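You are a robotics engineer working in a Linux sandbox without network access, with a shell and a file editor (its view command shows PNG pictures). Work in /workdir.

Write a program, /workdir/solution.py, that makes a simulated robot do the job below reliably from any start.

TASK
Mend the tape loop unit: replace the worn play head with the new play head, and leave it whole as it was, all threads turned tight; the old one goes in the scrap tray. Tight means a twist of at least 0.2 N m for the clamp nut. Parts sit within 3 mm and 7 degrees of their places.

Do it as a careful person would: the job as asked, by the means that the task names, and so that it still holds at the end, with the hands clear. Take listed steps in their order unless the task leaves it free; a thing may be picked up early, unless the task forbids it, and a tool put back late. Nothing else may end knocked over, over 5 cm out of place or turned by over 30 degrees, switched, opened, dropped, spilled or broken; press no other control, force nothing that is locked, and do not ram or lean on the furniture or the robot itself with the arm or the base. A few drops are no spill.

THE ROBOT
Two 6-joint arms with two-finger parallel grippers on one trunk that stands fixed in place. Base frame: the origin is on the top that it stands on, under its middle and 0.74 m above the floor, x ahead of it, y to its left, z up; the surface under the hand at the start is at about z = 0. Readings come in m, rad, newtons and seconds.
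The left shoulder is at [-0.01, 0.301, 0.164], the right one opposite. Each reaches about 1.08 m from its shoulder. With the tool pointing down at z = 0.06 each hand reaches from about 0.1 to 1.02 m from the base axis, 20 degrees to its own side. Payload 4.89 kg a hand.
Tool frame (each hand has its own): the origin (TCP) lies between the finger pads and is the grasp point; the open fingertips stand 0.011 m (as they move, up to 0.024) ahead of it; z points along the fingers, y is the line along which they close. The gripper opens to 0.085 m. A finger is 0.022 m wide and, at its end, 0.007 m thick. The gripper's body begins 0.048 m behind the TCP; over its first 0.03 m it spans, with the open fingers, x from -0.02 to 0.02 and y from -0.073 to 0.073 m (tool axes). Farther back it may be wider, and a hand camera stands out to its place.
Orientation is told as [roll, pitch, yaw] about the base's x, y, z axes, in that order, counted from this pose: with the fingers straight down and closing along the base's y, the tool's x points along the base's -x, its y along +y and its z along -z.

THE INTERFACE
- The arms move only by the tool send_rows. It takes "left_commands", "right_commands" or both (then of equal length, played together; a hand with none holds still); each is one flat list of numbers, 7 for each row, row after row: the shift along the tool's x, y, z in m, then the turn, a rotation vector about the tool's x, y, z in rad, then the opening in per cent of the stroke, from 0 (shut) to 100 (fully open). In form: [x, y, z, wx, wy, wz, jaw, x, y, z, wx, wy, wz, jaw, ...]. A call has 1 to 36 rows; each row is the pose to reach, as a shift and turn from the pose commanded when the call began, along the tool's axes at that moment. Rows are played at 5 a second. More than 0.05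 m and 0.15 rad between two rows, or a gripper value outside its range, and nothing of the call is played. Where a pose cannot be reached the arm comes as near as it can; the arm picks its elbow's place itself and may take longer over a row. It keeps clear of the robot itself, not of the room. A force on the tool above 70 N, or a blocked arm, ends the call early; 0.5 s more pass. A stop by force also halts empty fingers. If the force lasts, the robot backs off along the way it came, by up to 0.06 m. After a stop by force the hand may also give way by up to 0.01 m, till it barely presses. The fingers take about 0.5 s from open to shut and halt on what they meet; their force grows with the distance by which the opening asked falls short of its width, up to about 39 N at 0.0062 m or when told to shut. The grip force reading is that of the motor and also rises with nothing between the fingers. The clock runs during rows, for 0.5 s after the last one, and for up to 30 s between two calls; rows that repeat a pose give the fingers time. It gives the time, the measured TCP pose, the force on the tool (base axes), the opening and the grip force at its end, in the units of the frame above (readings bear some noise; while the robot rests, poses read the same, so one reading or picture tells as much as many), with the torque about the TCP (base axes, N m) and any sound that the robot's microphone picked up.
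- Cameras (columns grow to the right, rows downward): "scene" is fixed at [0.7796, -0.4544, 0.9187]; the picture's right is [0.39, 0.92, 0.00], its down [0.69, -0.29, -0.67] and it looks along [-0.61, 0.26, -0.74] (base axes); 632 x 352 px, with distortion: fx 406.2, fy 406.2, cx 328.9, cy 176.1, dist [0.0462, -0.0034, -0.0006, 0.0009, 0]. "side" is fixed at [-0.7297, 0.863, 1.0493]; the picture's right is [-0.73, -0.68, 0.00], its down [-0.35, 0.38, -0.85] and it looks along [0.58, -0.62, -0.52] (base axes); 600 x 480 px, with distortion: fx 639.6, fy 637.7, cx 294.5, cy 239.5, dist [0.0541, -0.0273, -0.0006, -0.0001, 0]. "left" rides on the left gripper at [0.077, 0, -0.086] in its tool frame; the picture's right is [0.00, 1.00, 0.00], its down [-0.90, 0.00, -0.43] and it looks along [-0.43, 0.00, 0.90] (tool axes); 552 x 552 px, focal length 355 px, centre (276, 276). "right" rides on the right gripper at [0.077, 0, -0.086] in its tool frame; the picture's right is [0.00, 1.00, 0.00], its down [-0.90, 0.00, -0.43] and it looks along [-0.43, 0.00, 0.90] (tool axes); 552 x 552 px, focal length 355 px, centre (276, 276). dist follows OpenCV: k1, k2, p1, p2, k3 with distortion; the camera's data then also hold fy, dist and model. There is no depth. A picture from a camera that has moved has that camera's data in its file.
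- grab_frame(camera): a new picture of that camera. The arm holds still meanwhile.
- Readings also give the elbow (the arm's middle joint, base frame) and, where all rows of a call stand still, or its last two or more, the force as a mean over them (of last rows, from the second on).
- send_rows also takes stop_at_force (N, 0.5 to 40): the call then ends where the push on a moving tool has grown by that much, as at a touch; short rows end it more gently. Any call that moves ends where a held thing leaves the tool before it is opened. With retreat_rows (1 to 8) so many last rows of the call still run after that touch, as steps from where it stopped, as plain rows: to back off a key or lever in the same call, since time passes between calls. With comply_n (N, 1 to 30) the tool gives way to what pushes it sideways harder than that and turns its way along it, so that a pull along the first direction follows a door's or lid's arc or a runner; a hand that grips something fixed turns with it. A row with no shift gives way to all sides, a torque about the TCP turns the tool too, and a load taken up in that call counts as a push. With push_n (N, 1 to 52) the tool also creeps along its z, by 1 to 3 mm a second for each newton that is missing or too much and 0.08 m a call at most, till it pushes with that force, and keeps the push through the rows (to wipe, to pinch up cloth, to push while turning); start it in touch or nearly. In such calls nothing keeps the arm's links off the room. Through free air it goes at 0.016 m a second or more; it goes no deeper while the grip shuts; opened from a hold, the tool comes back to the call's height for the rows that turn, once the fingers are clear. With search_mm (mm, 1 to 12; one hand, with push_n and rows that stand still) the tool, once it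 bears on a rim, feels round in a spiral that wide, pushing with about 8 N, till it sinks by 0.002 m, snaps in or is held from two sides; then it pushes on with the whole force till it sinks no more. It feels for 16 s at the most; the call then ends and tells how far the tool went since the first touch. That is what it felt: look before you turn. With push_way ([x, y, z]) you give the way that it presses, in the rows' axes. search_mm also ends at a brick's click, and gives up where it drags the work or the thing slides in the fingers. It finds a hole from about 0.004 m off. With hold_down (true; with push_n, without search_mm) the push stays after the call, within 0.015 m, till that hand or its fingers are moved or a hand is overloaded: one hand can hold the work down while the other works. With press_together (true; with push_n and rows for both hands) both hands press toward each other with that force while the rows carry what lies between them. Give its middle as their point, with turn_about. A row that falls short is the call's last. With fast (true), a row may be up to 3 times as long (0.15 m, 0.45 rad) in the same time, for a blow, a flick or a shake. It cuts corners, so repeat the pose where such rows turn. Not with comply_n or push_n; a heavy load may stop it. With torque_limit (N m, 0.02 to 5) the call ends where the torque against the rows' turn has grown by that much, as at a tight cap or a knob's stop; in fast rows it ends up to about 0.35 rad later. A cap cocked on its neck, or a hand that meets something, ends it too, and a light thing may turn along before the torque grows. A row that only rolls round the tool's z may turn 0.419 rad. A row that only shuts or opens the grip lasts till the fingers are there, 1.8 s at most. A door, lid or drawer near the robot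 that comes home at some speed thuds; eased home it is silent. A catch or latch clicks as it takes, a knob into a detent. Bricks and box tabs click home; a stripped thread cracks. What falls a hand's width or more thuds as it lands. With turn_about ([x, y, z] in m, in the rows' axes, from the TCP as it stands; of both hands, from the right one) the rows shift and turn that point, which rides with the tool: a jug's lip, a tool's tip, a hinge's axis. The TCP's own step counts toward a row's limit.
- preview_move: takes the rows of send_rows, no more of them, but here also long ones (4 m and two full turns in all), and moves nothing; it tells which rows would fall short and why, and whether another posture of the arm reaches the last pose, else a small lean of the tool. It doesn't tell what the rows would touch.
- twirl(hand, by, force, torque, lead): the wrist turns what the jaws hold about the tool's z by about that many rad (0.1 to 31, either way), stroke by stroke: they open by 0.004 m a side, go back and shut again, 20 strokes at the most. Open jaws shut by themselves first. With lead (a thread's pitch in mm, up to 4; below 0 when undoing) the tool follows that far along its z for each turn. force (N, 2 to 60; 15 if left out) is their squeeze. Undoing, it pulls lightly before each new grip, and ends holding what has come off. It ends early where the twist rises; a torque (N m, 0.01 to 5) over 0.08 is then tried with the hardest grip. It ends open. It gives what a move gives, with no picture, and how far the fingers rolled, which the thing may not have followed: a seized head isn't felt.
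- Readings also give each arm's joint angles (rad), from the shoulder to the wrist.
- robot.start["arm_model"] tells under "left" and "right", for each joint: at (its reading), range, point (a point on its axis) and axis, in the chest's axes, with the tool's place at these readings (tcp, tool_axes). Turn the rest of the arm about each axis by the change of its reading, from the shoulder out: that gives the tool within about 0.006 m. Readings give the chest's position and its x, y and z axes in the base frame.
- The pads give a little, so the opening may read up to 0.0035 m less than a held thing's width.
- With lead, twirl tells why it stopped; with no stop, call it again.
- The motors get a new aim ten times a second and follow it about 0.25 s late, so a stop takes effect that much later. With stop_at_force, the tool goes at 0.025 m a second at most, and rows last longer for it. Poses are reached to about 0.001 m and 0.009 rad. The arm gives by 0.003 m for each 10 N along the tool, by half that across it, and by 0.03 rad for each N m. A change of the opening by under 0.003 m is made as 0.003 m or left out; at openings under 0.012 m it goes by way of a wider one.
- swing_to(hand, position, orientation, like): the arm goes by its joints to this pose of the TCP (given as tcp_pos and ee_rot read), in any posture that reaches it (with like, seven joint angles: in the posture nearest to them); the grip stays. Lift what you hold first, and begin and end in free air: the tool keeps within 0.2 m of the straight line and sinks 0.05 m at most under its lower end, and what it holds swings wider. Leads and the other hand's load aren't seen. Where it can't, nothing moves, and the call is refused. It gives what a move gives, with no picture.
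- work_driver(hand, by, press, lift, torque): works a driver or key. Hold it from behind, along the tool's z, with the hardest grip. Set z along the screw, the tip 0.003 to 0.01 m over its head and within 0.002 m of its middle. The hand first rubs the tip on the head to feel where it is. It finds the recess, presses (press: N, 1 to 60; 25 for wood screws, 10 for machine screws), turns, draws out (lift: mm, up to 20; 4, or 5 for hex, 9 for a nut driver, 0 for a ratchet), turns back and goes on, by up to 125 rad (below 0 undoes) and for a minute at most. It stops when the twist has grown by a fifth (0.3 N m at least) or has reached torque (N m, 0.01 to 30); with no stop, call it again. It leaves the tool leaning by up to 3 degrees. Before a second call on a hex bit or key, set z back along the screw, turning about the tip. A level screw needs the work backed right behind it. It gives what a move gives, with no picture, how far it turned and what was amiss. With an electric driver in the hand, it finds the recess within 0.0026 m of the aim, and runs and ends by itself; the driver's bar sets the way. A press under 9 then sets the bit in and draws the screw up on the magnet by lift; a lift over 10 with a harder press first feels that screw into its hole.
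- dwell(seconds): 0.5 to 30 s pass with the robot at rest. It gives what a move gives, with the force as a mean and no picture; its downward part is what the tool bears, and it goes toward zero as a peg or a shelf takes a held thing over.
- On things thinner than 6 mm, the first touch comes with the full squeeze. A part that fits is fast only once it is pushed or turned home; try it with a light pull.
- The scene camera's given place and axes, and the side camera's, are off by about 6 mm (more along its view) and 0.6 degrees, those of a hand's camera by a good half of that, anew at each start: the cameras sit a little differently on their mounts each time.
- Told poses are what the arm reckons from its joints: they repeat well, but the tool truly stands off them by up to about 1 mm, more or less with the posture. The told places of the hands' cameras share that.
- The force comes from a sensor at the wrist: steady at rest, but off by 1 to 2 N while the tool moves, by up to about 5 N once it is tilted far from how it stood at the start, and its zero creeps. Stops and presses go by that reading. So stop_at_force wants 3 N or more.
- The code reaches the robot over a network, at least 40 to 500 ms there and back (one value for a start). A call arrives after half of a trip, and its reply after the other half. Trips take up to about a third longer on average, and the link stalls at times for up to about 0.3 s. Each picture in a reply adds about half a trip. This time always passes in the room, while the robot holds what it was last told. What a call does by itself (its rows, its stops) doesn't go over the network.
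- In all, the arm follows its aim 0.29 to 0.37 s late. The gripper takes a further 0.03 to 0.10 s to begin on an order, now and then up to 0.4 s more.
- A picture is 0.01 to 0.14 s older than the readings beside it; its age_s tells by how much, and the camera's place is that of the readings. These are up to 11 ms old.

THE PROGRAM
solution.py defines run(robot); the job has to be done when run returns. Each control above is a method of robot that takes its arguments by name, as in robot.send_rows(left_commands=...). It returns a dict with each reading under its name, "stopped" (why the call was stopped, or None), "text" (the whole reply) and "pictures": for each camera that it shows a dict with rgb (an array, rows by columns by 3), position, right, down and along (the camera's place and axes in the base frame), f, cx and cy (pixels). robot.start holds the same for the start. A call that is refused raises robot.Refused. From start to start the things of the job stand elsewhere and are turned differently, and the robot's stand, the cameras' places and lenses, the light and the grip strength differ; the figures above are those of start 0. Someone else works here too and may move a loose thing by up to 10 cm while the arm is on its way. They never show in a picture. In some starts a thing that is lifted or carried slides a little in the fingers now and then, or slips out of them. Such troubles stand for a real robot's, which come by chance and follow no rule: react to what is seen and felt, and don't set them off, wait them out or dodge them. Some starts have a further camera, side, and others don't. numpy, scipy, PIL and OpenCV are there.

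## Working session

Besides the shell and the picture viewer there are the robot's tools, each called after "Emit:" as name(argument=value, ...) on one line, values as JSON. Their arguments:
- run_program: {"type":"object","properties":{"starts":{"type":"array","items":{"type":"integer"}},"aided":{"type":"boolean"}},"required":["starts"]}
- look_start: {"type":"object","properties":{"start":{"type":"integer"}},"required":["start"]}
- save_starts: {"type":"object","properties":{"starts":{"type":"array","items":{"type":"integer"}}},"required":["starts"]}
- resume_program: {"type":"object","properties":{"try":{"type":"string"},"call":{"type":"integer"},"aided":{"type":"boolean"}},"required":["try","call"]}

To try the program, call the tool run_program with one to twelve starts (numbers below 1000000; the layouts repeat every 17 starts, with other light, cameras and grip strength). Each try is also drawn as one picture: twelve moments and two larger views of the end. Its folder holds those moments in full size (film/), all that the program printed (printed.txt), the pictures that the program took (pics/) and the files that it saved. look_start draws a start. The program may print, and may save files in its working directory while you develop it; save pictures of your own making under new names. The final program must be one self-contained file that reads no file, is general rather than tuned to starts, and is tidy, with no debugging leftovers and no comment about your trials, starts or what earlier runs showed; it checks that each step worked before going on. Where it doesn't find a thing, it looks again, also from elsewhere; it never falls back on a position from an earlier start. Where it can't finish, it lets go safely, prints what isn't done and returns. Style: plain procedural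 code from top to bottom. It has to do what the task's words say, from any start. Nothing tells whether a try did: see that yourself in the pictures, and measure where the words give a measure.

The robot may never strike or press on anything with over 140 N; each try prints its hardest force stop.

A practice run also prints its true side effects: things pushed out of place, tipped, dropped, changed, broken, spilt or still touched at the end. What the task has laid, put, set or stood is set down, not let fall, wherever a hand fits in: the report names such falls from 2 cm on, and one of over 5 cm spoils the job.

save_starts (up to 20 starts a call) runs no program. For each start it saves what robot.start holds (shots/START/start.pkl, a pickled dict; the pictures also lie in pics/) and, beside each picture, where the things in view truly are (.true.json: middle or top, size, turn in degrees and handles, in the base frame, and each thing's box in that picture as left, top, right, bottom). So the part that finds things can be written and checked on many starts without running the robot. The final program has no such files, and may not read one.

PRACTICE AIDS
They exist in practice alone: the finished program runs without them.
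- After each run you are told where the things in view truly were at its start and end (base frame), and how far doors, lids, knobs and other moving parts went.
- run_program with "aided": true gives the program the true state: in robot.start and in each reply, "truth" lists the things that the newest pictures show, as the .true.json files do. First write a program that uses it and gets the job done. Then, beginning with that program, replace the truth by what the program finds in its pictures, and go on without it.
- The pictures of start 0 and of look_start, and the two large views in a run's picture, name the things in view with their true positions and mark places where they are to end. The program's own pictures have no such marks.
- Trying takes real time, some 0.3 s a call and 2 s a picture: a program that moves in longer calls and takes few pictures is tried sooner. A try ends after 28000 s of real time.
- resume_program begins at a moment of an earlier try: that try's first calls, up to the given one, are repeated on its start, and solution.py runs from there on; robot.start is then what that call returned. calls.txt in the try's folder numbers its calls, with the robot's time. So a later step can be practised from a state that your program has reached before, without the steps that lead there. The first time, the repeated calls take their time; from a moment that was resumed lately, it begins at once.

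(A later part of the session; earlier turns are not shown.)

```bash
cd /workdir/dev; sed -n 420,900p sol.py
```

```text
        axes, total = turns.inv().as_matrix(), 0
        for view, image, distance in zip(views, images, distances):
            toward = turns.inv().apply(view['told'][:3, 3] - places)
            shown = pick(image, project(view, places[:, None] + (points * np.sign(toward)[:, None]) @ axes))
            total += np.sum(shown * (np.abs(toward) @ areas.T), 1) * distance ** 2 / np.sum(toward ** 2, 1) ** 1.5
        lows = places[:, None] + corners @ axes
        return total - 60 * np.maximum(0, np.minimum(roof(lows, -0.003, SEATS), WINDOW) - lows[..., 2]).max(1)

    places = random.uniform([-radius, -radius, 0], [radius, radius, 0.18], (300000, 3)) + centre * [1, 1, 0]
    places = places[places[:, 2] > np.minimum(roof(places, 0, SEATS), WINDOW) + 0.7 * half.min()]
    tally = sum(pick(image, project(view, places)) for view, image in zip(views, blurred(half.min() / 2)))
    places = places[np.argsort(-tally)[:2000]]
    turns = Rotation.from_quat(random.normal(size=(len(places), 4)))
    for keep, size in ((400, 1.5), (150, 1.0), (60, 0.5), (30, 0.3), (30, 0.15)):
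        images = blurred(spacing * max(size, 0.45))
        best = score(images, places, turns)
        order = np.argsort(-best)[:keep]
        places, turns, best = places[order], turns[order], best[order]
        for _ in range(30):
            jolts = random.normal(size=(2, keep, 3)) * random.uniform(0, 1.5 * size * spacing, (keep, 1))
            shifted = places + turns.apply(0.6 * jolts[0] * np.sqrt(half / np.median(half)))
            turned = turns * Rotation.from_rotvec(jolts[1] / np.hypot(np.roll(half, 1), np.roll(half, 2)))
            tried = score(images, shifted, turned)
            better = (tried > best)[:, None]
            places, best = np.where(better, shifted, places), np.maximum(best, tried)
            turns = Rotation.from_quat(np.where(better, turned.as_quat(), turns.as_quat()))
    winner = np.argmax(best)
    return to_pose(np.r_[places[winner], turns[winner].as_rotvec()]) @ frame(half * [0, 0, -1]), best[winner]


# ---------------------------------------------------------------- where the things are

def shape_of(name):
    """Which edges a thing shows: None if it stands on end, 'tilted' if its pose is only roughly known."""
    return state['shapes'].get(name, kind_of(name))


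def where(name):
    if name in state['seated']:
        return state['things']['unit'] @ state['seated'][name]
    return state['things'][name]


def places():
    return {name: where(name) for name in [*state['things'], *state['seated']]}


def top_of(name, points, margin):
    """The height of a thing, widened by a margin, at these points; 0 beside it."""
    pose, blocks = where(name), np.array(BLOCKS[kind_of(name)])
    offsets = points * [1, 1, 0] - pose[:3, 3]
    near = np.hypot(offsets[..., 0], offsets[..., 1]) < np.linalg.norm(blocks[0, :3]) + 2 * abs(margin) + 0.02
    local, up = offsets[near] @ pose[:3, :3], pose[2, :3] + 1e-9
    tops, top = np.zeros(near.shape), np.zeros(len(local))
    for half_x, half_y, height, x, y in blocks:
        spread = ([half_x, half_y, height / 2] + margin * np.sqrt(np.abs(1 - up ** 2))) / np.abs(up)
        level = ([x, y, height / 2] - local) / up
        enter, leave = (level - spread).max(1), (level + spread).min(1)
        top = np.maximum(top, leave * (leave > enter))
    if name == 'leaflet':
        top = np.minimum(top, (local[:, 1] + 0.105 + margin) * np.tan(LEAFLET_SLOPE))
    tops[near] = top
    return tops


def roof(points, margin, without=()):
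    """The height of what is known to stand at these points, widened by a margin."""
    tops = [top_of(name, points, margin) for name in places() if name not in without]
    return np.max([np.zeros(points.shape[:-1]), *tops], axis=0)


def on_wood(points):
    """Which of these points lie over bare table."""
    cells = ((points[..., :2] - [TABLE[0][0], TABLE[1][0]]) / 0.005).round().astype(int)
    cells = np.clip(cells, 0, np.array(state['bare'].shape) - 1)
    return state['bare'][cells[..., 0], cells[..., 1]]


def find(name, views, centre, radius, known=None):
    """The best level match for a thing round `centre`, as quality, shape and pose.

    With `known`, only the shape, the height and the turn that it is believed to have are tried.
    """
    astray = known is None and name in SEATS
    shapes, levels = [shape_of(name)], [0.0]
    if astray:
        shapes = [shape for shape in EDGES if shape.startswith(kind_of(name))]
        span = np.arange(-radius, radius, 0.005)
        floors = roof(centre + lattice(span, span, [0]), 0, SEATS)
        levels = [level for level in LEVELS if np.any(np.abs(floors - level) < 0.001)]
    elif known is not None:
        known = known @ np.linalg.inv(LIES.get(shapes[0], frame()))
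        levels = [known[2, 3]]
    twins = [pose for other, pose in state['things'].items() if other != name and kind_of(other) == kind_of(name)]
    found = [(0.0, shapes[0], frame())]
    for shape in shapes:
        edges = with_kind(EDGES[shape], DULL) if name == 'worn head' else EDGES[shape]
        size = np.hypot(edges[:, 0], edges[:, 1]).max()
        cell = float(np.clip(size / 45, 0.001, 0.006))
        period = PERIODS.get(shape, PI)
        if 'nut' in name:
            yaws = [0.0]
        elif known is not None:
            yaws = yaw_of(known) + np.arange(-0.3, 0.3, 1.8 * cell / size)
        elif name in ('unit', 'leaflet'):
            yaws = np.arange(-0.8, 0.8, 1.8 * cell / size) - PI / 2
        else:
            yaws = np.arange(0, period, 1.8 * cell / size)
        starts = [start for level in levels
                  for start in search(views, edges, np.r_[centre[:2], level], radius, cell, yaws)
                  if all(gap(start, twin) > 0.015 for twin in twins)]
        slack = np.array([0.004, 0.004, 0.0003, 0.001, 0.001, 0.001 if 'nut' in name else 0.08])
        for start in starts + [known] * (known is not None):
            if astray and abs(roof(apply(start, 0.6 * edges[:, :3]), 0, SEATS).max() - start[2, 3]) > 0.002:
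                continue
            pose, quality = fit(views, edges, start, slack, (3, 2, 2) if size < 0.03 else (10, 5, 3, 2, 2))
            quality = quality * (tinted(views, edges, pose, name) if astray else 1) + 0.03 * (start is known)
            yaw = yaw_of(pose)
            if 'head on' in shape:
                # A head that has toppled lies with its top away from where it stood.
                yaw += PI * ((pose[:3, 3] - state['stood']) @ pose[:3, 0] < 0) * astray
            elif name in state['things']:
                before = yaw_of(state['things'][name])
                yaw = before if 'nut' in name else before + wrap(yaw - before, period)
            found.append((quality, shape, frame([*pose[:2, 3], start[2, 3]], yaw) @ LIES.get(shape, frame())))
    return max(found, key=lambda match: match[0])


def note(name, views, centre, radius, known=None, least=0.5):
    """Look for a thing in these views and, if it is there, remember its place."""
    if not views:
        return False
    quality, shape, pose = find(name, views, centre, radius, known)
    if quality > least:
        state['things'][name], state['shapes'][name] = pose, shape
    return quality > least


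def map_table(views):
    """Mark the bare wood that hangs together with the table round the unit."""
    points = lattice(*TABLE, [0]).reshape(len(TABLE[0]), len(TABLE[1]), 3)
    tones, seen = [], []
    for view in views:
        pixels = project(view, points)
        tones.append(sample(view['tone'], pixels))
        seen.append(visible(view, pixels))
    tones, seen = np.array(tones), np.array(seen)
    away = np.linalg.norm(points - where('unit')[:3, 3], axis=-1)
    state['wood'] = np.median(tones[seen & (away < 0.35) & (roof(points, 0.03) == 0)], axis=0)
    bare = np.zeros(away.shape, bool)
    for tone, shown in zip(tones - state['wood'], seen):
        light = tone[..., 0].astype(np.float32)
        even = cv2.morphologyEx(light, cv2.MORPH_GRADIENT, np.ones((3, 3))) < 0.25
        bare |= shown & even & (light > -0.7) & (np.abs(tone[..., 1:]) < [0.2, 0.12]).all(-1)
    bare = cv2.erode((bare & (roof(points, 0) == 0)).astype(np.uint8), np.ones((5, 5)), borderValue=0)
    labels = cv2.connectedComponents(bare)[1]
    state['bare'] = np.isin(labels, labels[(bare > 0) & (away < 0.25)])


# ---------------------------------------------------------------- moving the hand

DOWN = np.diag([-1.0, 1.0, -1.0, 1.0])
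UP = np.array([0, 0, 1.0, 0, 0])
STROKE = 0.085
LEANS = (0, 0.35, 0.6, 0.87, 0.79, 0.96, -0.35, -0.62)
ARM_FOOT = np.array([0.06, 0.42])
TABLE = (np.arange(0.08, 0.7, 0.005), np.arange(-0.5, 0.66, 0.005))
TURN_ROOM = "left joints allow a turn about the tool's z of"


def hand_pose(hand):
    return frame(hand[:3], hand[3], hand[4]) @ DOWN


def hand_of(pose, near_yaw=0.0):
    yaw, back = yaw_of(pose), -pose[:3, 2]
    lean = np.arctan2(back[0] * np.cos(yaw) + back[1] * np.sin(yaw), back[2])
    return np.r_[pose[:3, 3], near_yaw + wrap(yaw - near_yaw), lean]


def reading(name):
    return np.array(state['reply'][state['side'] + '_' + name], float)


def measured():
    roll, pitch, yaw = reading('ee_rot')
    return frame(reading('tcp_pos'), yaw, pitch, roll) @ DOWN


def here():
    joints = reading('joint angles')
    return hand_of(state['aim'], joints[-1] - joints[0])


def use(side):
    state['side'] = side
    state['aim'], state['opening'] = measured(), min(STROKE, float(reading('grip_width')))


def rows_for(hands):
    rows, turn = [], np.array([0, 0, 0, 1.0])
    for hand in hands:
        step = between(state['aim'], hand_pose(hand))
        quaternion = Rotation.from_matrix(step[:3, :3]).as_quat()
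        turn = quaternion if quaternion @ turn > 0 else -quaternion
        sine = np.linalg.norm(turn[:3]) + 1e-12
        rows += [*step[:3, 3], *(2 * np.arctan2(sine, turn[3]) * turn[:3] / sine),
                 100 * state['opening'] / STROKE]
    return {state['side'] + '_commands': [float(value) for value in rows]}


def line(goals, step, turn=0.13, start=None):
    hands, last = [], here() if start is None else start
    for goal in goals:
        change = goal - last
        count = int(max(np.linalg.norm(change[:3]) / step, np.linalg.norm(change[3:]) / turn)) + 1
        hands += [last + change * (i + 1) / count for i in range(count)]
        last = goal
    return hands


def reachable(hands):
    picks = np.unique(np.linspace(0, len(hands) - 1, 36).round().astype(int))
    try:
        answer = state['robot'].preview_move(**rows_for([hands[i] for i in picks]))
    except state['robot'].Refused:
        return False
    return 'every row' in answer['text']


def check_hold():
    name, offset = state['held']
    loose = name not in state['seated']
    if reading('grip_width') < 0.005 or (loose and reading('grasp_force') < 3):
        state['held'] = None
        if loose:
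            state['things'][name] = measured() @ offset
            state['stood'] = where(name)[:3, 3]
            state['lost'].add(name)
            state['dropped'].append(name)
        raise Mishap(f'the {name} slipped out of the fingers')


def play(hands, **options):
    """Play rows; tell whether a touch or a torque that was asked for ended them."""
    for first in range(0, len(hands), 36):
        part = hands[first:first + 36]
        reply = state['reply'] = state['robot'].send_rows(**rows_for(part), **options)
        state['snapped'] |= 'snap' in reply['text']
        short = any('out of reach' in key for key in reply)
        freed = reply['stopped'] or short or 'push_n' in options
        state['aim'] = measured() if freed else hand_pose(part[-1])
        if state['held']:
            check_hold()
        if reply['stopped'] and options:
            return True
        if reply['stopped'] or short:
            raise Mishap(f"a move ended early: {reply['stopped'] or 'out of reach'}")
    return False


def move(*goals, step=0.03, turn=0.13, **options):
    return play(line(goals, step, turn), **options)


def settle():
    """In free air, draw the aim toward the measured pose, so that small errors don't add up."""
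    error = to_twist(between(state['aim'], measured()))
    large = np.linalg.norm(error[:3]) > 0.0015 or np.linalg.norm(error[3:]) > 0.015
    state['aim'] = state['aim'] @ to_pose(error * (1.0 if large else 0.4))


def set_opening(opening):
    state['opening'] = opening
    play([here()])


def ease_grip():
    """Hold no harder than carrying needs, since a hard squeeze flings a part that slips."""
    set_opening(float(reading('grip_width')) - 0.002)


def look():
    picture = state['robot'].grab_frame(camera='left')['pictures']['left']
    view = dict(make_view(picture, float(reading('grip_width'))), hand=here())
    if state['held']:
        hide(view, apply(measured(), load_points()), 16)
    return view


def load_points():
    """Points on the held part, in the tool's frame, with some room for it to slide."""
    name, offset = state['held']
    points = apply(offset, body_of(name, 0.012 if shape_of(name) == 'tilted' else 0.0))
    return np.vstack([points, points + [0, 0, 0.4 * half_of(name)[2]]])


def hull(opening):
    """Points on the fingers, the gripper, the camera and the wrist, in the tool's frame."""
    return np.vstack([filled(0.011, opening / 2 + 0.008, [0.024]), filled(0.011, opening / 2 + 0.012, [0]),
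                      filled(0.014, opening / 2 + 0.033, [-0.017]), filled(0.02, opening / 4 + 0.052, [-0.048]),
                      filled(0.02, 0.07, [-0.075]), filled(0.04, 0.04, [-0.078]),
                      filled(0.022, 0.025, [-0.068], 0.078), filled(0.05, 0.05, [-0.15]),
                      lattice([-0.09, 0, 0.09], [-0.09, 0, 0.09], [-0.21])])


def headroom(hands, opening, margin, part=None, clutter=0.0):
    """How far the hand, at each of these poses, is above the table and what stands on it.

    The fingers may reach round `part`. Where the table isn't bare, it counts as `clutter` high.
    """
    local = np.vstack([hull(opening), load_points()]) if state['held'] else hull(opening)
    points = np.array([apply(hand_pose(hand), local) for hand in hands])
    tops = np.maximum(roof(points, margin, [part]), clutter * ~on_wood(points))
    if part:
        tops = np.maximum(tops, top_of(part, points, 0) * (local[:, 2] < -0.04))
    return (points[..., 2] - tops).min(1)


def clear_heights(hands, clutter=0.0):
    """The least heights at which the hand may travel. A load is carried low, and so more slowly."""
    opening, margin = (float(reading('grip_width')), 0.011) if state['held'] else (STROKE, 0.022)
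    return np.array(hands)[:, 2] - headroom(hands, opening, margin, clutter=clutter) + margin


def wrist_offset(hand):
    """Where the wrist is, seen from above, from the arm's foot."""
    return hand[:2] + 0.25 * np.sin(hand[4]) * np.array([np.cos(hand[3]), np.sin(hand[3])]) - ARM_FOOT


def route(goal, then=()):
    """Rows to a goal that keep low but clear of everything, or None if the arm can't follow any."""
    start = here()
    step = 0.012 if state['held'] else 0.04
    routes = []
    for via in [None, (0.27, 0.0), (0.27, 0.15), (0.3, 0.3), (0.4, 0.42), (0.35, 0.48)]:
        middle = (start + goal) / 2
        if via:
            middle[:2] = via
        hands = np.array([start] + line([middle, goal], step))
        # The arm can't bring its wrist close to its own foot.
        offsets = np.array([wrist_offset(hand) for hand in hands])
        radii, ramp = np.linalg.norm(offsets, axis=1), 0.02 * np.arange(len(hands))
        wanted = np.minimum(0.28, np.minimum(radii[0] + ramp, radii[-1] + ramp[::-1]))
        hands[:, :2] += offsets * np.maximum(wanted / radii - 1, 0)[:, None]
        clear = clear_heights(hands, 0.018)
        if state['held']:
            hands[1:-1, 2] = min(start[2], goal[2])
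        heights = np.max([hands[:, 2], clear, np.r_[clear[1:], 0], np.r_[0, clear[:-1]]], 0)
        hands[:, 2] = np.minimum(np.maximum.accumulate(heights), np.maximum.accumulate(heights[::-1])[::-1])
        length = np.linalg.norm(np.diff(hands[:, :3], axis=0), axis=1).sum()
        routes.append((length + 3 * hands[:, 2].max() + 6 * hands[:, 2].mean() * bool(state['held']), hands))
    for _, hands in sorted(routes, key=lambda entry: entry[0])[:3]:
        rows = line([*hands, goal], 1.2 * step, 0.14)
        if reachable(rows + list(then)):
            return rows
    return None


def windings(goal):
    """The goal with each count of whole wrist turns that the joint may allow, the nearest first."""
    reach = wrist_offset(goal)
    if np.linalg.norm(reach) < 0.17:
        return []
    pan = -np.arctan2(reach[1], reach[0]) - np.arcsin(0.134 / np.linalg.norm(reach))
    yaws = [yaw for yaw in wrap(goal[3]) + np.array([-2 * PI, 0, 2 * PI]) if abs(yaw + pan) < 3.1]
    return [np.r_[goal[:3], yaw, goal[4]] for yaw in sorted(yaws, key=lambda yaw: abs(yaw + pan))]


def travel(goal, onward=()):
    """Go to a goal from which the hand can go on by these shifts; tell whether there was a way."""
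    for wound in windings(goal):
        rows = route(wound, [wound + shift for shift in onward])
        if rows:
            if not state['held']:
                state['opening'] = STROKE
            play(rows)
            settle()
            return True
    return False


def hover(goal, least):
    """The pose over a goal, at least so much higher, where hand and load are clear of everything."""
    return goal + UP * max(least, clear_heights([goal])[0] - goal[2])


def rise(step=0.01):
    move(hover(here(), 0.0), step=step)
    settle()


def line_up(goal):
    over = np.r_[goal[:2], here()[2], goal[3:]]
    move(over, over, step=0.015)
    settle()


def push(force, rows, **options):
    """Press along the fingers, then ease off again."""
    play([here()] * rows, push_n=force, **options)
    move(here() + 0.0003 * max(0.0, reading('force')[2] - 1.5) * UP)
    state['aim'] = measured()


def view_from(target, distance, yaw, lean):
    """The pose of the hand at which its camera looks at a point."""
    hand = np.array([0, 0, 0, yaw, lean], float)
    hand[:3] = target - apply(hand_pose(hand), CAMERA + distance * CAMERA_AXIS)
    return hand


CAMERA = np.array([0.077, 0, -0.086])
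CAMERA_AXIS = np.array([-0.4307, 0, 0.9025])


# ---------------------------------------------------------------- looking round

SURVEY = np.array([[0.55, 0.35, 0.42, 0, 0.3], [0.36, 0.33, 0.42, 0, 0.2],
                   [0.3, 0.0, 0.42, 0, 0.15], [0.27, -0.22, 0.36, 0, 0.15]])
SECOND_SURVEY = np.array([[0.33, -0.25, 0.42, -0.6, 0.05], [0.36, 0.05, 0.42, -0.8, 0.05],
                          [0.42, 0.3, 0.42, 0.5, 0.1], [0.42, 0.5, 0.42, 0.6, 0.35]])
WORKPLACE = np.array([0.35, 0.08, 0])


def park_right_arm():
    use('right')
    start = here()
    move(np.r_[start[:2], 0.5, 0, 0], np.array([0.3, -0.25, 0.6, 0.3, 0]),
         np.array([0, -0.235, 0.6, 1.2, 0]), step=0.045)
    use('left')


def survey(stations):
    """Pictures of the whole table, taken from above all that stands on it."""
    views = []
    if not state['held']:
        state['opening'] = STROKE
    for station in stations:
        start = here()
        rows = line([np.r_[start[:2], max(start[2], station[2]), start[3:]], station], 0.045)
        if reachable(rows):
            play(rows)
            settle()
            views.append(look())
        elif travel(station):
            views.append(look())
    return views


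def look_at(target, distance, turns=(0.0,)):
    """Pictures of a point from the arm's side of it, at these turns from the arm's line."""
    bearing = np.arctan2(*(target[:2] - ARM_FOOT)[::-1])
    views = []
    for turn in turns:
        for lean in (0.2, 0.5, 0.8):
            station = view_from(target, distance, max(bearing, -0.6) + turn, lean)
            if travel(hover(station, 0.0)):
                views.append(look())
                break
    return views


def look_round_unit():
    """Close pictures of the unit from its four sides."""
    unit, views = where('unit'), []
    for turn, along in ((PI, 0.03), (PI / 2, 0), (0, -0.03), (-PI / 2, 0)):
        station = view_from(apply(unit, np.array([along, 0, 0.085])), 0.25, yaw_of(unit) + turn, 0.1)
        if travel(station):
            views.append(look())
    return views


def keep_for_comparing(views):
    return [dict(view, places=places()) for view in views]


def record_unit():
    state['near pictures'] = keep_for_comparing(look_round_unit())
```

```bash
cd /workdir/dev; sed -n 900,1468p sol.py
```

```text
def compare(name, last):
    """Find a part by what has changed since the pictures that were kept; tell whether that worked."""
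    views, votes, now = [], [], places()
    for old in state['near pictures'] + state['far pictures']:
        if travel(old['hand']):
            view = look()
            for other in SEATS:
                poses = [known[other] for known in (old['places'], now)[:1 + (other != name)] if other in known]
                if len(poses) == 1 or (poses and np.abs(poses[0] - poses[1]).max() > 0.003):
                    for pose in poses:
                        hide(view, apply(pose, body_of(other)), 5)
            views.append(view)
            votes.append(changes(view, old))
    if not views:
        return False
    pose, quality = fit_outline(name, views, votes, last, 0.15)
    if quality < 0.8:
        pose, quality = fit_outline(name, views, votes, last, 0.45)
    if quality < 0.8:
        # If nothing has changed, it has fallen back to where it was.
        pose = state['near pictures'][0]['places'].get(name, frame())
        if gap(pose, frame(last)) > 0.06:
            return False
    middle, seat = middle_of(name, pose), where('unit') @ SEATS[name]
    if np.linalg.norm((middle - middle_of(name, seat)) * [1, 1, 0.5]) < 0.006:
        state['seated'][name] = SEATS[name] @ frame([0, 0, THREAD * ('nut' in name)])
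        state['shapes'][name] = kind_of(name)
        del state['things'][name]
    else:
        state['things'][name], state['shapes'][name] = pose, 'tilted' if quality > 0.8 else kind_of(name)
        note(name, look_at(middle, 0.22, (0, 0.9, -0.9)), middle, 0.02, least=0.6)
    return True


def hunt(name):
    """Find a thing that isn't where it was thought to be: near by first, then everywhere."""
    last = state['things'].get(name, frame(WORKPLACE))[:3, 3] * [1, 1, 0]
    last[2] = min(roof(last[None], 0, SEATS)[0], WINDOW)
    if name == 'unit':
        found = note(name, look_round_unit(), last, 0.13)
    elif name in state['things']:
        views = look_at(last, 0.25, (0, 0.7))
        found = (note(name, views, last, 0.13, least=0.75) or (name in SEATS and compare(name, last))
                 or note(name, views, last, 0.13) or note(name, look_at(last, 0.36, (-0.6, 0.3)), last, 0.22))
    else:
        found = False
    if not (found or any(note(name, survey(stations), WORKPLACE, 0.5) for stations in (SURVEY, SECOND_SURVEY))):
        raise Trouble(f'the {name} is nowhere to be seen')
    state['lost'].discard(name)
    if name == 'unit' and np.linalg.norm(where(name)[:2, 3] - last[:2]) > 0.03:
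        hunt(name)


def calibrate(views):
    """Fit the unit, with its cover on, and the camera's mount to each other."""
    edges = np.vstack([EDGES['unit'], placed(EDGES['cover'], SEATS['cover'])])
    slack = np.array([0.01, 0.01, 0.0005, 0.001, 0.001, 0.05])
    mount_slack = np.array([0.003, 0.003, 0.005, 0.006, 0.006, 0.006])
    state['mount'] = np.eye(4)
    unit, quality = fit(views, edges, where('unit'), slack, (12, 8, 5, 3, 2, 2), mount_slack)
    state['things']['unit'] = frame([*unit[:2, 3], 0], yaw_of(unit))
    return quality > 0.55


def take_stock():
    """Find the things on the table."""
    views = []
    for stations in (SURVEY, SECOND_SURVEY):
        views += survey(stations)
        if (note('unit', views, WORKPLACE, 0.45, least=0.15) and calibrate(views)
                and note('leaflet', views, WORKPLACE, 0.45, least=0.35)):
            break
    else:
        raise Mishap('the unit or its leaflet is not to be seen')
    close = look_round_unit()
    if len(close) < 2 or not calibrate(close):
        raise Mishap('the unit was not where it had been')
    map_table(views)
    note('tray', views, WORKPLACE, 0.5)
    if note('pad', views, WORKPLACE, 0.5):
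        state['stood'] = where('pad')[:3, 3]
        if not note('new head', views, state['stood'], 0.15):
            state['things']['new head'] = where('pad')
    if 'tray' not in state['things']:
        hunt('tray')
    hunt('new head')
    state['near pictures'], state['far pictures'] = keep_for_comparing(close), keep_for_comparing(views)


def confirm(name):
    """Measure a thing anew from where the hand is; tell whether it is still in its place."""
    known = where(name)
    if shape_of(name) not in EDGES:
        return True
    if note(name, [look()], known[:3, 3], 0.11, known, least=0.45) and gap(known, where(name)) < 0.015:
        return True
    state['lost'].add(name)
    return False


def check_load():
    """Over the unit, see that it is still in its place and how far a held cover has slid down."""
    name, offset = state['held']
    view = look()
    if fit([view], EDGES['unit'], where('unit'), FIXED, (2, 2))[1] < 0.3:
        state['lost'].add('unit')
        raise Mishap('the unit was not where it had been')
    if name == 'cover':
        view['free'][5:-5, 5:-5] = 1
        offsets = [frame([0, 0, slide]) @ offset for slide in np.arange(0, 0.04, 0.001)]
        scores = [fit([view], with_kind(EDGES[name], EITHER), measured() @ slid, FIXED, (2,))[1] for slid in offsets]
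        state['held'] = name, offsets[np.argmax(scores - 0.005 * np.arange(len(scores)))]


# ---------------------------------------------------------------- taking and laying down

def upright_grips(name):
    """Grips from straight above, as poses of the hand in the part's frame, the handiest first."""
    if shape_of(name) != kind_of(name):
        return []
    turns = np.arange(8) * PI / 4 if 'nut' in name else (0, PI)
    grips = [hand_pose([0, 0, GRIP[kind_of(name)], turn, 0]) for turn in turns]
    return sorted(grips, key=lambda grip: abs(wrap(yaw_of(where(name) @ grip) + 0.7)))


def hand_with_tips_at(place, yaw, lean):
    return np.r_[place + 0.024 * (np.sin(lean) * heading(yaw) + [0, 0, np.cos(lean)]), yaw, lean]


def ways_to_rest(name, grip):
    """How a part in this grip can be set down, as cost and pose, the best first.

    Taken at a slant and set down at the opposite slant, a part makes a quarter turn; the cost is
    the count of those that it would still need. A part whose pose is vague had best lie flat.
    """
    half, ways = half_of(name), []
    for roll, pitch in ((0, 0), (PI / 2, 0), (-PI / 2, 0), (0, PI / 2), (0, -PI / 2), (PI, 0)):
        pose = tipped(name, roll, pitch)
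        lean = hand_of(pose @ grip)[4]
        if abs((pose @ grip)[2, 1]) < 0.75 and -0.85 < lean < 1.0:
            turns = 0 if roll == pitch == 0 else 2 if roll == PI or (roll and half[0] > 0.036) else 1
            cost = 100 * middle_of(name, pose)[2] if shape_of(name) == 'tilted' else turns
            ways.append((cost + 0.01 * abs(lean), pose))
    return sorted(ways, key=lambda way: way[0])


def awkward_grips(name):
    """Grips that only serve to move a part or turn it over, the most useful first."""
    pose, half = where(name), half_of(name)
    tall, grips = np.abs(pose[2, :3]) @ half, []
    for axis in np.flatnonzero((half < 0.036) & (np.abs(pose[2, :3]) < 0.75)):
        across = np.arctan2(-pose[0, axis], pose[1, axis])
        long = np.abs(heading(across) @ pose[:3, :3]) @ half
        # Slanted fingertips must overlap the part, and clear the table after its quarter turn too.
        inset = max(-0.007 if tall < 0.0075 else -0.003, 0.005 - long, (long - 0.02) * (long < 0.04))
        shifts = (0, long / 2, -long / 2) if long > 0.04 else (0,)
        skews = (0, 0.35, -0.35, 0.6, -0.6) if half.max() < 0.02 else (0,)
        for shift, skew, lean, turn in product(shifts, skews, LEANS, (0, PI)):
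            yaw = across + turn + skew
            tips = middle_of(name, pose) + shift * heading(across) + 1.3 * inset * np.sin(lean) * heading(yaw)
            top = top_of(name, tips[None], 0.003)[0]
            tips[2] = top - (tall if tall > 0.04 and abs(lean) > 0.6 else 0.02)
            hand = hand_with_tips_at(tips, yaw, lean)
            opening = opening_for(name, between(pose, hand_pose(hand)))
            lift = max(0.0, 0.003 - headroom([hand], opening, 0.004, name)[0])
            overlap = top - tips[2] - lift + 0.011 * abs(np.sin(lean))
            grip = between(pose, hand_pose(hand + lift * UP))
            ways = ways_to_rest(name, grip)
            if ways and overlap > (0.005 if tall < 0.02 else 0.015):
                cost = round(ways[0][0]) + 0.3 * (abs(skew) + abs(pose[2, axis])) + 2 * abs(shift)
                grips.append((cost + 0.01 * LEANS.index(lean) + 0.3 * max(0.0, 1 - overlap / 0.008), grip))
    return [grip for _, grip in sorted(grips, key=lambda entry: entry[0])]


def opening_for(name, grip):
    width = 0.025 if 'nut' in name else 2 * np.abs(grip[:3, 1]) @ half_of(name)
    spare = 0.03 if name == 'cover' else 0.008 if 'head' in name and name in state['seated'] else 0.016
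    return min(width + spare, STROKE)


def go_over(name, grips):
    """Bring the open hand over the first of these grips that has room and is in reach."""
    for grip in grips:
        goal = hand_of(where(name) @ grip)
        if name in state['seated'] or headroom([goal], opening_for(name, grip), 0.004, name)[0] > -0.001:
            over = hover(goal, 0.05)
            if travel(over, [goal - over]):
                return grip
    return None


def drag_clear(name):
    """Press the shut fingers on a part that has no room for a grip, and drag it into the open."""
    pose = where(name)
    body, tips = apply(pose, body_of(name)), middle_of(name, pose)
    foot, tips[2] = max(0.0, body[:, 2].min()), top_of(name, tips[None], 0.003)[0]

    def crowding(shift):
        swept = body + np.linspace(0.15, 1, 8)[:, None, None] * shift[:3]
        near = [roof(swept[-1], margin, [name]).max() > foot + 0.005 for margin in (0.015, 0.03, 0.06)]
        floor = on_wood(swept[-1]) if foot < 0.008 else roof(swept[-1], 0, [name]) > foot - 0.012
        inward = max(0.0, 0.3 - np.linalg.norm(tips[:2] + shift[:2] - ARM_FOOT))
        return 20 * np.mean(roof(swept, 0, [name]) > foot + 0.005) + sum(near) - 4 * floor.mean() + 30 * inward

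    shifts = [np.r_[way, 0, 0, 0] for distance in (0.04, 0.09) for way in disc(distance, 16)]
    for shift, lean, turn in product(sorted(shifts, key=crowding)[:4], (0, 0.35, 0.6), np.arange(12) * PI / 6):
        goal = hand_with_tips_at(tips + [0, 0, 0.011 * np.sin(lean)], yaw_of(pose) + turn, lean)
        if headroom(line([goal + shift], 0.01, start=goal - shift / 9), 0, 0.004, name).min() < 0:
            continue
        over = hover(goal, 0.04)
        sink = goal - over - 0.012 * UP
        if travel(over, [sink, sink + shift]):
            set_opening(0.0)
            if move(here() + sink, step=0.003, stop_at_force=4):
                move(here() + shift, step=0.005, push_n=5, push_way=(-measured()[2, :3]).tolist())
            rise()
            state['things'][name] = frame(shift[:3]) @ pose
            state['lost'].add(name)
            return
    raise Trouble(f'the hand cannot get at the {name}')


def approach(name):
    """Bring the hand over an upright grip on a part; if there is none, move or turn the part first."""
    unseen = frame([9, 9, 0])
    for _ in range(14):
        for missing in ('unit', 'tray', name):
            if missing in state['lost']:
                hunt(missing)
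        landmark = 'unit' if name in state['seated'] else name
        grip = go_over(name, upright_grips(name))
        upright = grip is not None
        if not upright and landmark == name:
            grip = go_over(name, awkward_grips(name))
        known = where(landmark)
        if grip is None and landmark == name:
            drag_clear(name)
        elif grip is None:
            break
        elif gap(known, unseen) > 0.004 and not confirm(landmark):
            unseen = known
        elif upright or name == 'worn head':
            return grip
        else:
            take(name, grip)
            lay_down()
    raise Trouble(f'the {name} cannot be brought to hand')


def grasp(name, grip):
    """From over a part, come down and shut the fingers on it."""
    pose, half, opening = where(name), half_of(name), opening_for(name, grip)
    goal, vague = hand_of(pose @ grip, here()[3]), shape_of(name) == 'tilted'
    doubtful = 'unit' if name in state['seated'] else name
    state['opening'] = opening
    line_up(goal)
    if move(goal, step=0.005, stop_at_force=6) and measured()[2, 3] > goal[2] + (0.012 if vague else 0.003):
        state['lost'].add(doubtful)
        raise Mishap(f'the fingers met something on their way to the {name}')
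    set_opening(0.0)
    axis, width = np.argmax(np.abs(grip[:3, 1])), reading('grip_width')
    leeway = 0.003 if shape_of(name) == kind_of(name) else 0.006
    if width < 0.005 or (not vague and abs(width - 2 * half[axis]) > leeway):
        set_opening(opening)
        state['lost'].add(doubtful)
        raise Mishap(f'the fingers did not close on the {name}')
    # The fingers square the part to themselves and centre it between them.
    squared = grip[:3, :3].T * np.equal.outer(np.arange(3) == 1, np.arange(3) == axis)
    left, _, right = np.linalg.svd(squared)
    offset = frame(apply(np.linalg.inv(measured()), middle_of(name, pose)) * [1, 0, 1])
    offset[:3, :3] = left @ right
    state['held'] = name, offset @ frame(half * [0, 0, -1])
    state['things'].pop(name, None)


def release(pose):
    """Open the fingers, note where the part is and draw back."""
    name = state['held'][0]
    state['held'] = None
    spare = 0.03 if name == 'cover' else 0.008 if pose is None else 0.014
    set_opening(min(STROKE, float(reading('grip_width')) + spare))
    if pose is not None:
        state['things'][name] = pose
    rise(0.015)


def take(name, grip):
    """From over a part, grasp it, free it and lift it clear."""
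    pose = where(name)
    grasp(name, grip)
    if name in state['seated']:
        if 'nut' in name:
            unscrew((state['seated'][name][2, 3] - SEATS[name][2, 3]) / PITCH)
            state['held'] = name, between(measured(), frame(measured()[:3, 3] - [0, 0, GRIP['nut']]))
        move(here() + 0.012 * UP, step=0.002)
        del state['seated'][name]
    elif shape_of(name) == 'tilted' and move(here() + 0.025 * UP, step=0.003, stop_at_force=12):
        release(pose)
        state['lost'].add(name)
        raise Mishap(f'the {name} was caught on something')
    ease_grip()
    rise(0.006)


def free_spots(poses, grips):
    """Where the held part may be laid on bare wood, turned like one of these poses, with room for these grips."""
    name = state['held'][0]
    spots = lattice(TABLE[0][::3], TABLE[1][::3], [0])[state['bare'][::3, ::3].ravel()]
    spots = spots[np.linalg.norm(spots[:, :2] - ARM_FOOT, axis=1) > 0.26]
    others = [other for other in places() if other not in ('new head', 'tray')]
    start = apply(where('unit'), np.array([-0.2, 0.1, 0]))
    choices = []
    for rank, pose in enumerate(poses):
        foot = spots[:, None] + apply(pose, body_of(name))
        tall = min(foot[0, :, 2].max(), 0.065)
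        good = (on_wood(foot) & (roof(foot, 0.022) == 0) & (roof(foot, 0.03 + tall, others) == 0)).all(1)
        if 'head' in name or pose[2, 2] < 0.9:
            good &= (roof(foot, 0.09) < 0.04).all(1)
        hand = np.vstack([apply(pose @ grip, hull(opening_for(name, grip))) for grip in grips])
        hand = spots[good][:, None] + hand
        tops = roof(hand, 0.012)
        clear = ((tops == 0) | (hand[..., 2] > tops + 0.012)).all(1)
        for spot in spots[good][clear]:
            distance = np.linalg.norm(spot - start)
            cost = abs(distance - 0.2) if name == 'cover' else distance
            cost += 2 * max(0.0, 0.32 - np.linalg.norm(spot[:2] - ARM_FOOT))
            choices.append((cost + 0.005 * rank, rank, spot))
    picked = []
    for _, rank, spot in sorted(choices, key=lambda choice: choice[0]):
        if len(picked) < 25 and all(rank != other or np.linalg.norm(spot - taken) > 0.06 for other, taken in picked):
            picked.append((rank, spot))
    return [frame(spot) @ poses[rank] for rank, spot in picked]


def held_grip():
    return np.linalg.inv(state['held'][1])


def bring_over(pose, least):
    goal = hand_of(pose @ held_grip())
    over = hover(goal, least)
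    return travel(over, [goal - over])


def lower_onto(pose):
    """From over its place, lower the held part till it touches; tell whether it stands there."""
    name = state['held'][0]
    goal = hand_of(pose @ held_grip(), here()[3])
    line_up(goal)
    touched = move(goal - 0.025 * UP, step=0.003, stop_at_force=4)
    leeway = 0.04 if name == 'cover' or shape_of(name) == 'tilted' else 0.014
    return touched and measured()[2, 3] < goal[2] + leeway


def round_nut(name, pose):
    """A place on the unit, with a nut turned so that the wrist is at ease."""
    return where('unit') @ pose @ frame(yaw=(PI / 2 - yaw_of(held_grip())) * ('nut' in name))


def lay_down():
    """Set the held part on a free place, as near upright as the grip allows, where it can be taken up again."""
    name, grip = state['held'][0], held_grip()
    rest = ways_to_rest(name, grip)[0][1]
    upright, sure = rest[2, 2] > 0.9, shape_of(name) != 'tilted'
    yaws = np.array([0, -1, 1, -2, 2, 4, -3, 3]) * PI / 4 - yaw_of(rest @ grip)
    next_grip = hand_of(rest @ grip) * [0, 0, 0, 1, 0] + GRIP[kind_of(name)] * UP
    if not upright:
        next_grip = hand_with_tips_at(middle_of(name, rest), next_grip[3], 0.87)
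    poses = [round_nut(name, PARKING[name])] if name in PARKING and grip[2, 2] < -0.99 and sure else []
    for on_table in (False, True):
        if on_table:
            poses = free_spots([frame(yaw=yaw) @ rest for yaw in yaws], [grip, between(rest, hand_pose(next_grip))])
        for pose in poses:
            if bring_over(pose, 0.012):
                if lower_onto(pose):
                    release(pose)
                    state['stood'] = pose[:3, 3] - pose[:3, 2]
                    if not sure or 'head' in name or not (upright or middle_of(name, pose)[2] > 0.04):
                        state['lost'].add(name)
                    state['shapes'][name] = kind_of(name) if upright else None
                    return
                rise()
    raise Trouble(f'there is no free place for the {name}')


def empty_hand():
    if state['held'] and state['held'][0] in state['seated']:
        release(None)
    elif state['held']:
        rise()
        lay_down()


def retry(step, *arguments, tries=6):
    """Do a step; after a mishap, get the hand free and empty and do it again."""
    for _ in range(tries):
        try:
            empty_hand()
            return step(*arguments)
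        except Mishap as mishap:
            print(f'Trying again, as {mishap}.')
            last = mishap
            if not state['held']:
                rise()
    raise Trouble(f'{last}, time after time')


# ---------------------------------------------------------------- the steps of the job

def turn_nut(angle, rate=0.4, **options):
    """Turn the hand about the stud, clockwise from above, and follow the thread."""
    return move(here() - angle * np.array([0, 0, PITCH / (2 * PI), 1, 0]), turn=rate, **options)


def wind_back(way):
    """Open, turn the hand as far as it goes against this way of turning, and shut again."""
    room = state['reply'][TURN_ROOM][1 if way > 0 else 0] + 0.15 * way
    state['opening'] = 0.036
    play([here()] + line([here() - [0, 0, 0, room, 0]], 1, 0.4))
    set_opening(0.0)


def unscrew(turns):
    """Undo a nut that has been undone by so many turns, till a light pull lifts it."""
    while turns < 13:
        if turns > 4.5:
            start, before = here(), reading('force')[2]
            move(start + 0.003 * UP)
            if reading('force')[2] > before - 3.5:
                return
            move(start)
        wind_back(-1)
        stroke = state['reply'][TURN_ROOM][1] + 0.15
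        turn_nut(stroke)
        turns -= stroke / (2 * PI)
    raise Trouble('a nut does not come undone')


def screw_on():
    turned = 0.0
    for _ in range(15):
        wind_back(1)
        start, stroke = here()[3], state['reply'][TURN_ROOM][0] - 0.15
        rate = 0.4 if turned + stroke < 5.2 * 2 * PI else 0.15
        stopped = turn_nut(stroke, rate, torque_limit=0.12)
        turned += start - here()[3]
        if stopped and tighten():
            return
    raise Trouble('a nut does not come tight')


def tighten():
    """Turn on in small steps till the twist is well over what is asked."""
    if state['reply'][TURN_ROOM][0] < 1.5:
        wind_back(1)
    twist = 0.0
    for _ in range(12):
        turn_nut(0.1)
        twist = max(twist, reading('ft_torque')[2])
        if twist > 0.29:
            break
    return twist > 0.25


def remove(name):
    if name in state['seated'] or name in state['lost']:
        grip = approach(name)
        if where(name)[2, 3] > 0.02:
            take(name, grip)
            lay_down()


def scrap_worn_head():
    name = 'worn head'
    take(name, approach(name))
    tray, rest = where('tray'), ways_to_rest(name, held_grip())[0][1]
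    for quarter in sorted(np.arange(4) * PI / 2, key=lambda yaw: abs(wrap(yaw_of(tray) + yaw + 0.4))):
        place = frame([0, 0, TRAY_FLOOR], quarter - yaw_of(rest @ held_grip())) @ rest
        if bring_over(tray @ place, 0.07):
            if not confirm('tray'):
                raise Mishap('the tray was not where it had been')
            if not lower_onto(where('tray') @ place):
                raise Mishap('the worn head did not reach the floor of the tray')
            release(where('tray') @ place)
            return
    raise Trouble('the tray is out of reach')


def fit_in(name):
    """Bring a part to its seat and feel it in; it is still held afterwards."""
    take(name, approach(name))
    seat = round_nut(name, SEATS[name] @ frame([0, 0, THREAD * ('nut' in name)]))
    if not bring_over(seat, 0.015):
        raise Mishap(f'the seat of the {name} is out of reach')
    check_load()
    goal = hand_of(seat @ held_grip(), here()[3])
    line_up(goal)
    touched = move(goal - 0.007 * UP, step=0.003, stop_at_force=4)
    if measured()[2, 3] > goal[2] + 0.0028:
        push(6, 3, search_mm=4)
    if not touched or measured()[2, 3] > goal[2] + 0.0065:
        state['lost'].add('unit')
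        raise Mishap(f'the {name} did not go into its seat')
    state['seated'][name], state['snapped'] = SEATS[name], False


def press_cover():
    set_opening(0.0)
    top = apply(where('unit'), np.array([0, 0, 0.137 + 0.024]))
    move(np.r_[top[:2], here()[2:]])
    move(np.r_[top, here()[3:]] - 0.005 * UP, step=0.003, stop_at_force=4)
    for force in (25, 38, 50):
        if not state['snapped']:
            push(force, 12)
    rise()
    if not state['snapped']:
        raise Mishap('the cover did not snap home')


def refit(name):
    fit_in(name)
    if 'nut' in name:
        screw_on()
    elif name != 'cover':
        push(12, 6)
    release(None)
    set_opening(STROKE)
    if not confirm('unit'):
        hunt('unit')
    if name == 'cover':
        press_cover()


def let_go():
    """Set down whatever is held and lift the hand clear."""
    try:
        empty_hand()
    except Trouble:
        if state['held']:
            move(here() * (1 - UP), step=0.004, stop_at_force=4)
            release(None)
    rise()
    travel(SURVEY[1])


def run(robot):
    state.update(robot=robot, reply=robot.start, mount=np.eye(4), wood=np.zeros(3), held=None,
                 bare=np.zeros((1, 1), bool),
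                 snapped=False, stood=np.zeros(3), things={}, shapes={}, lost=set(), dropped=[],
                 seated={name: seat for name, seat in SEATS.items() if name != 'new head'})
    state['near pictures'], state['far pictures'] = [], []
    inner = ['left nut', 'right nut', 'bar', 'shield']
    steps = [('move the right arm aside', park_right_arm), ('find the things', take_stock),
             ('stand the new head up', approach, 'new head')]
    steps += [('take off the cover', remove, 'cover'), ('look at the open unit', record_unit)]
    steps += [(f'take off the {name}', remove, name) for name in inner]
    steps += [('look at the heads', record_unit), ('put the worn head in the scrap tray', scrap_worn_head)]
    steps += [(f'fit the {name}', refit, name) for name in ['new head', *inner[::-1], 'cover']]
    try:
        while steps:
            retry(*steps[0][1:])
            steps.pop(0)
    except (Trouble, robot.Refused) as trouble:
        print(f'Stopped, as {trouble}. Not done: ' + '; '.join(step[0] for step in steps) + '.')
    try:
        let_go()
    except (Trouble, robot.Refused) as trouble:
        print(f'The hand could not be drawn back, as {trouble}.')
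```

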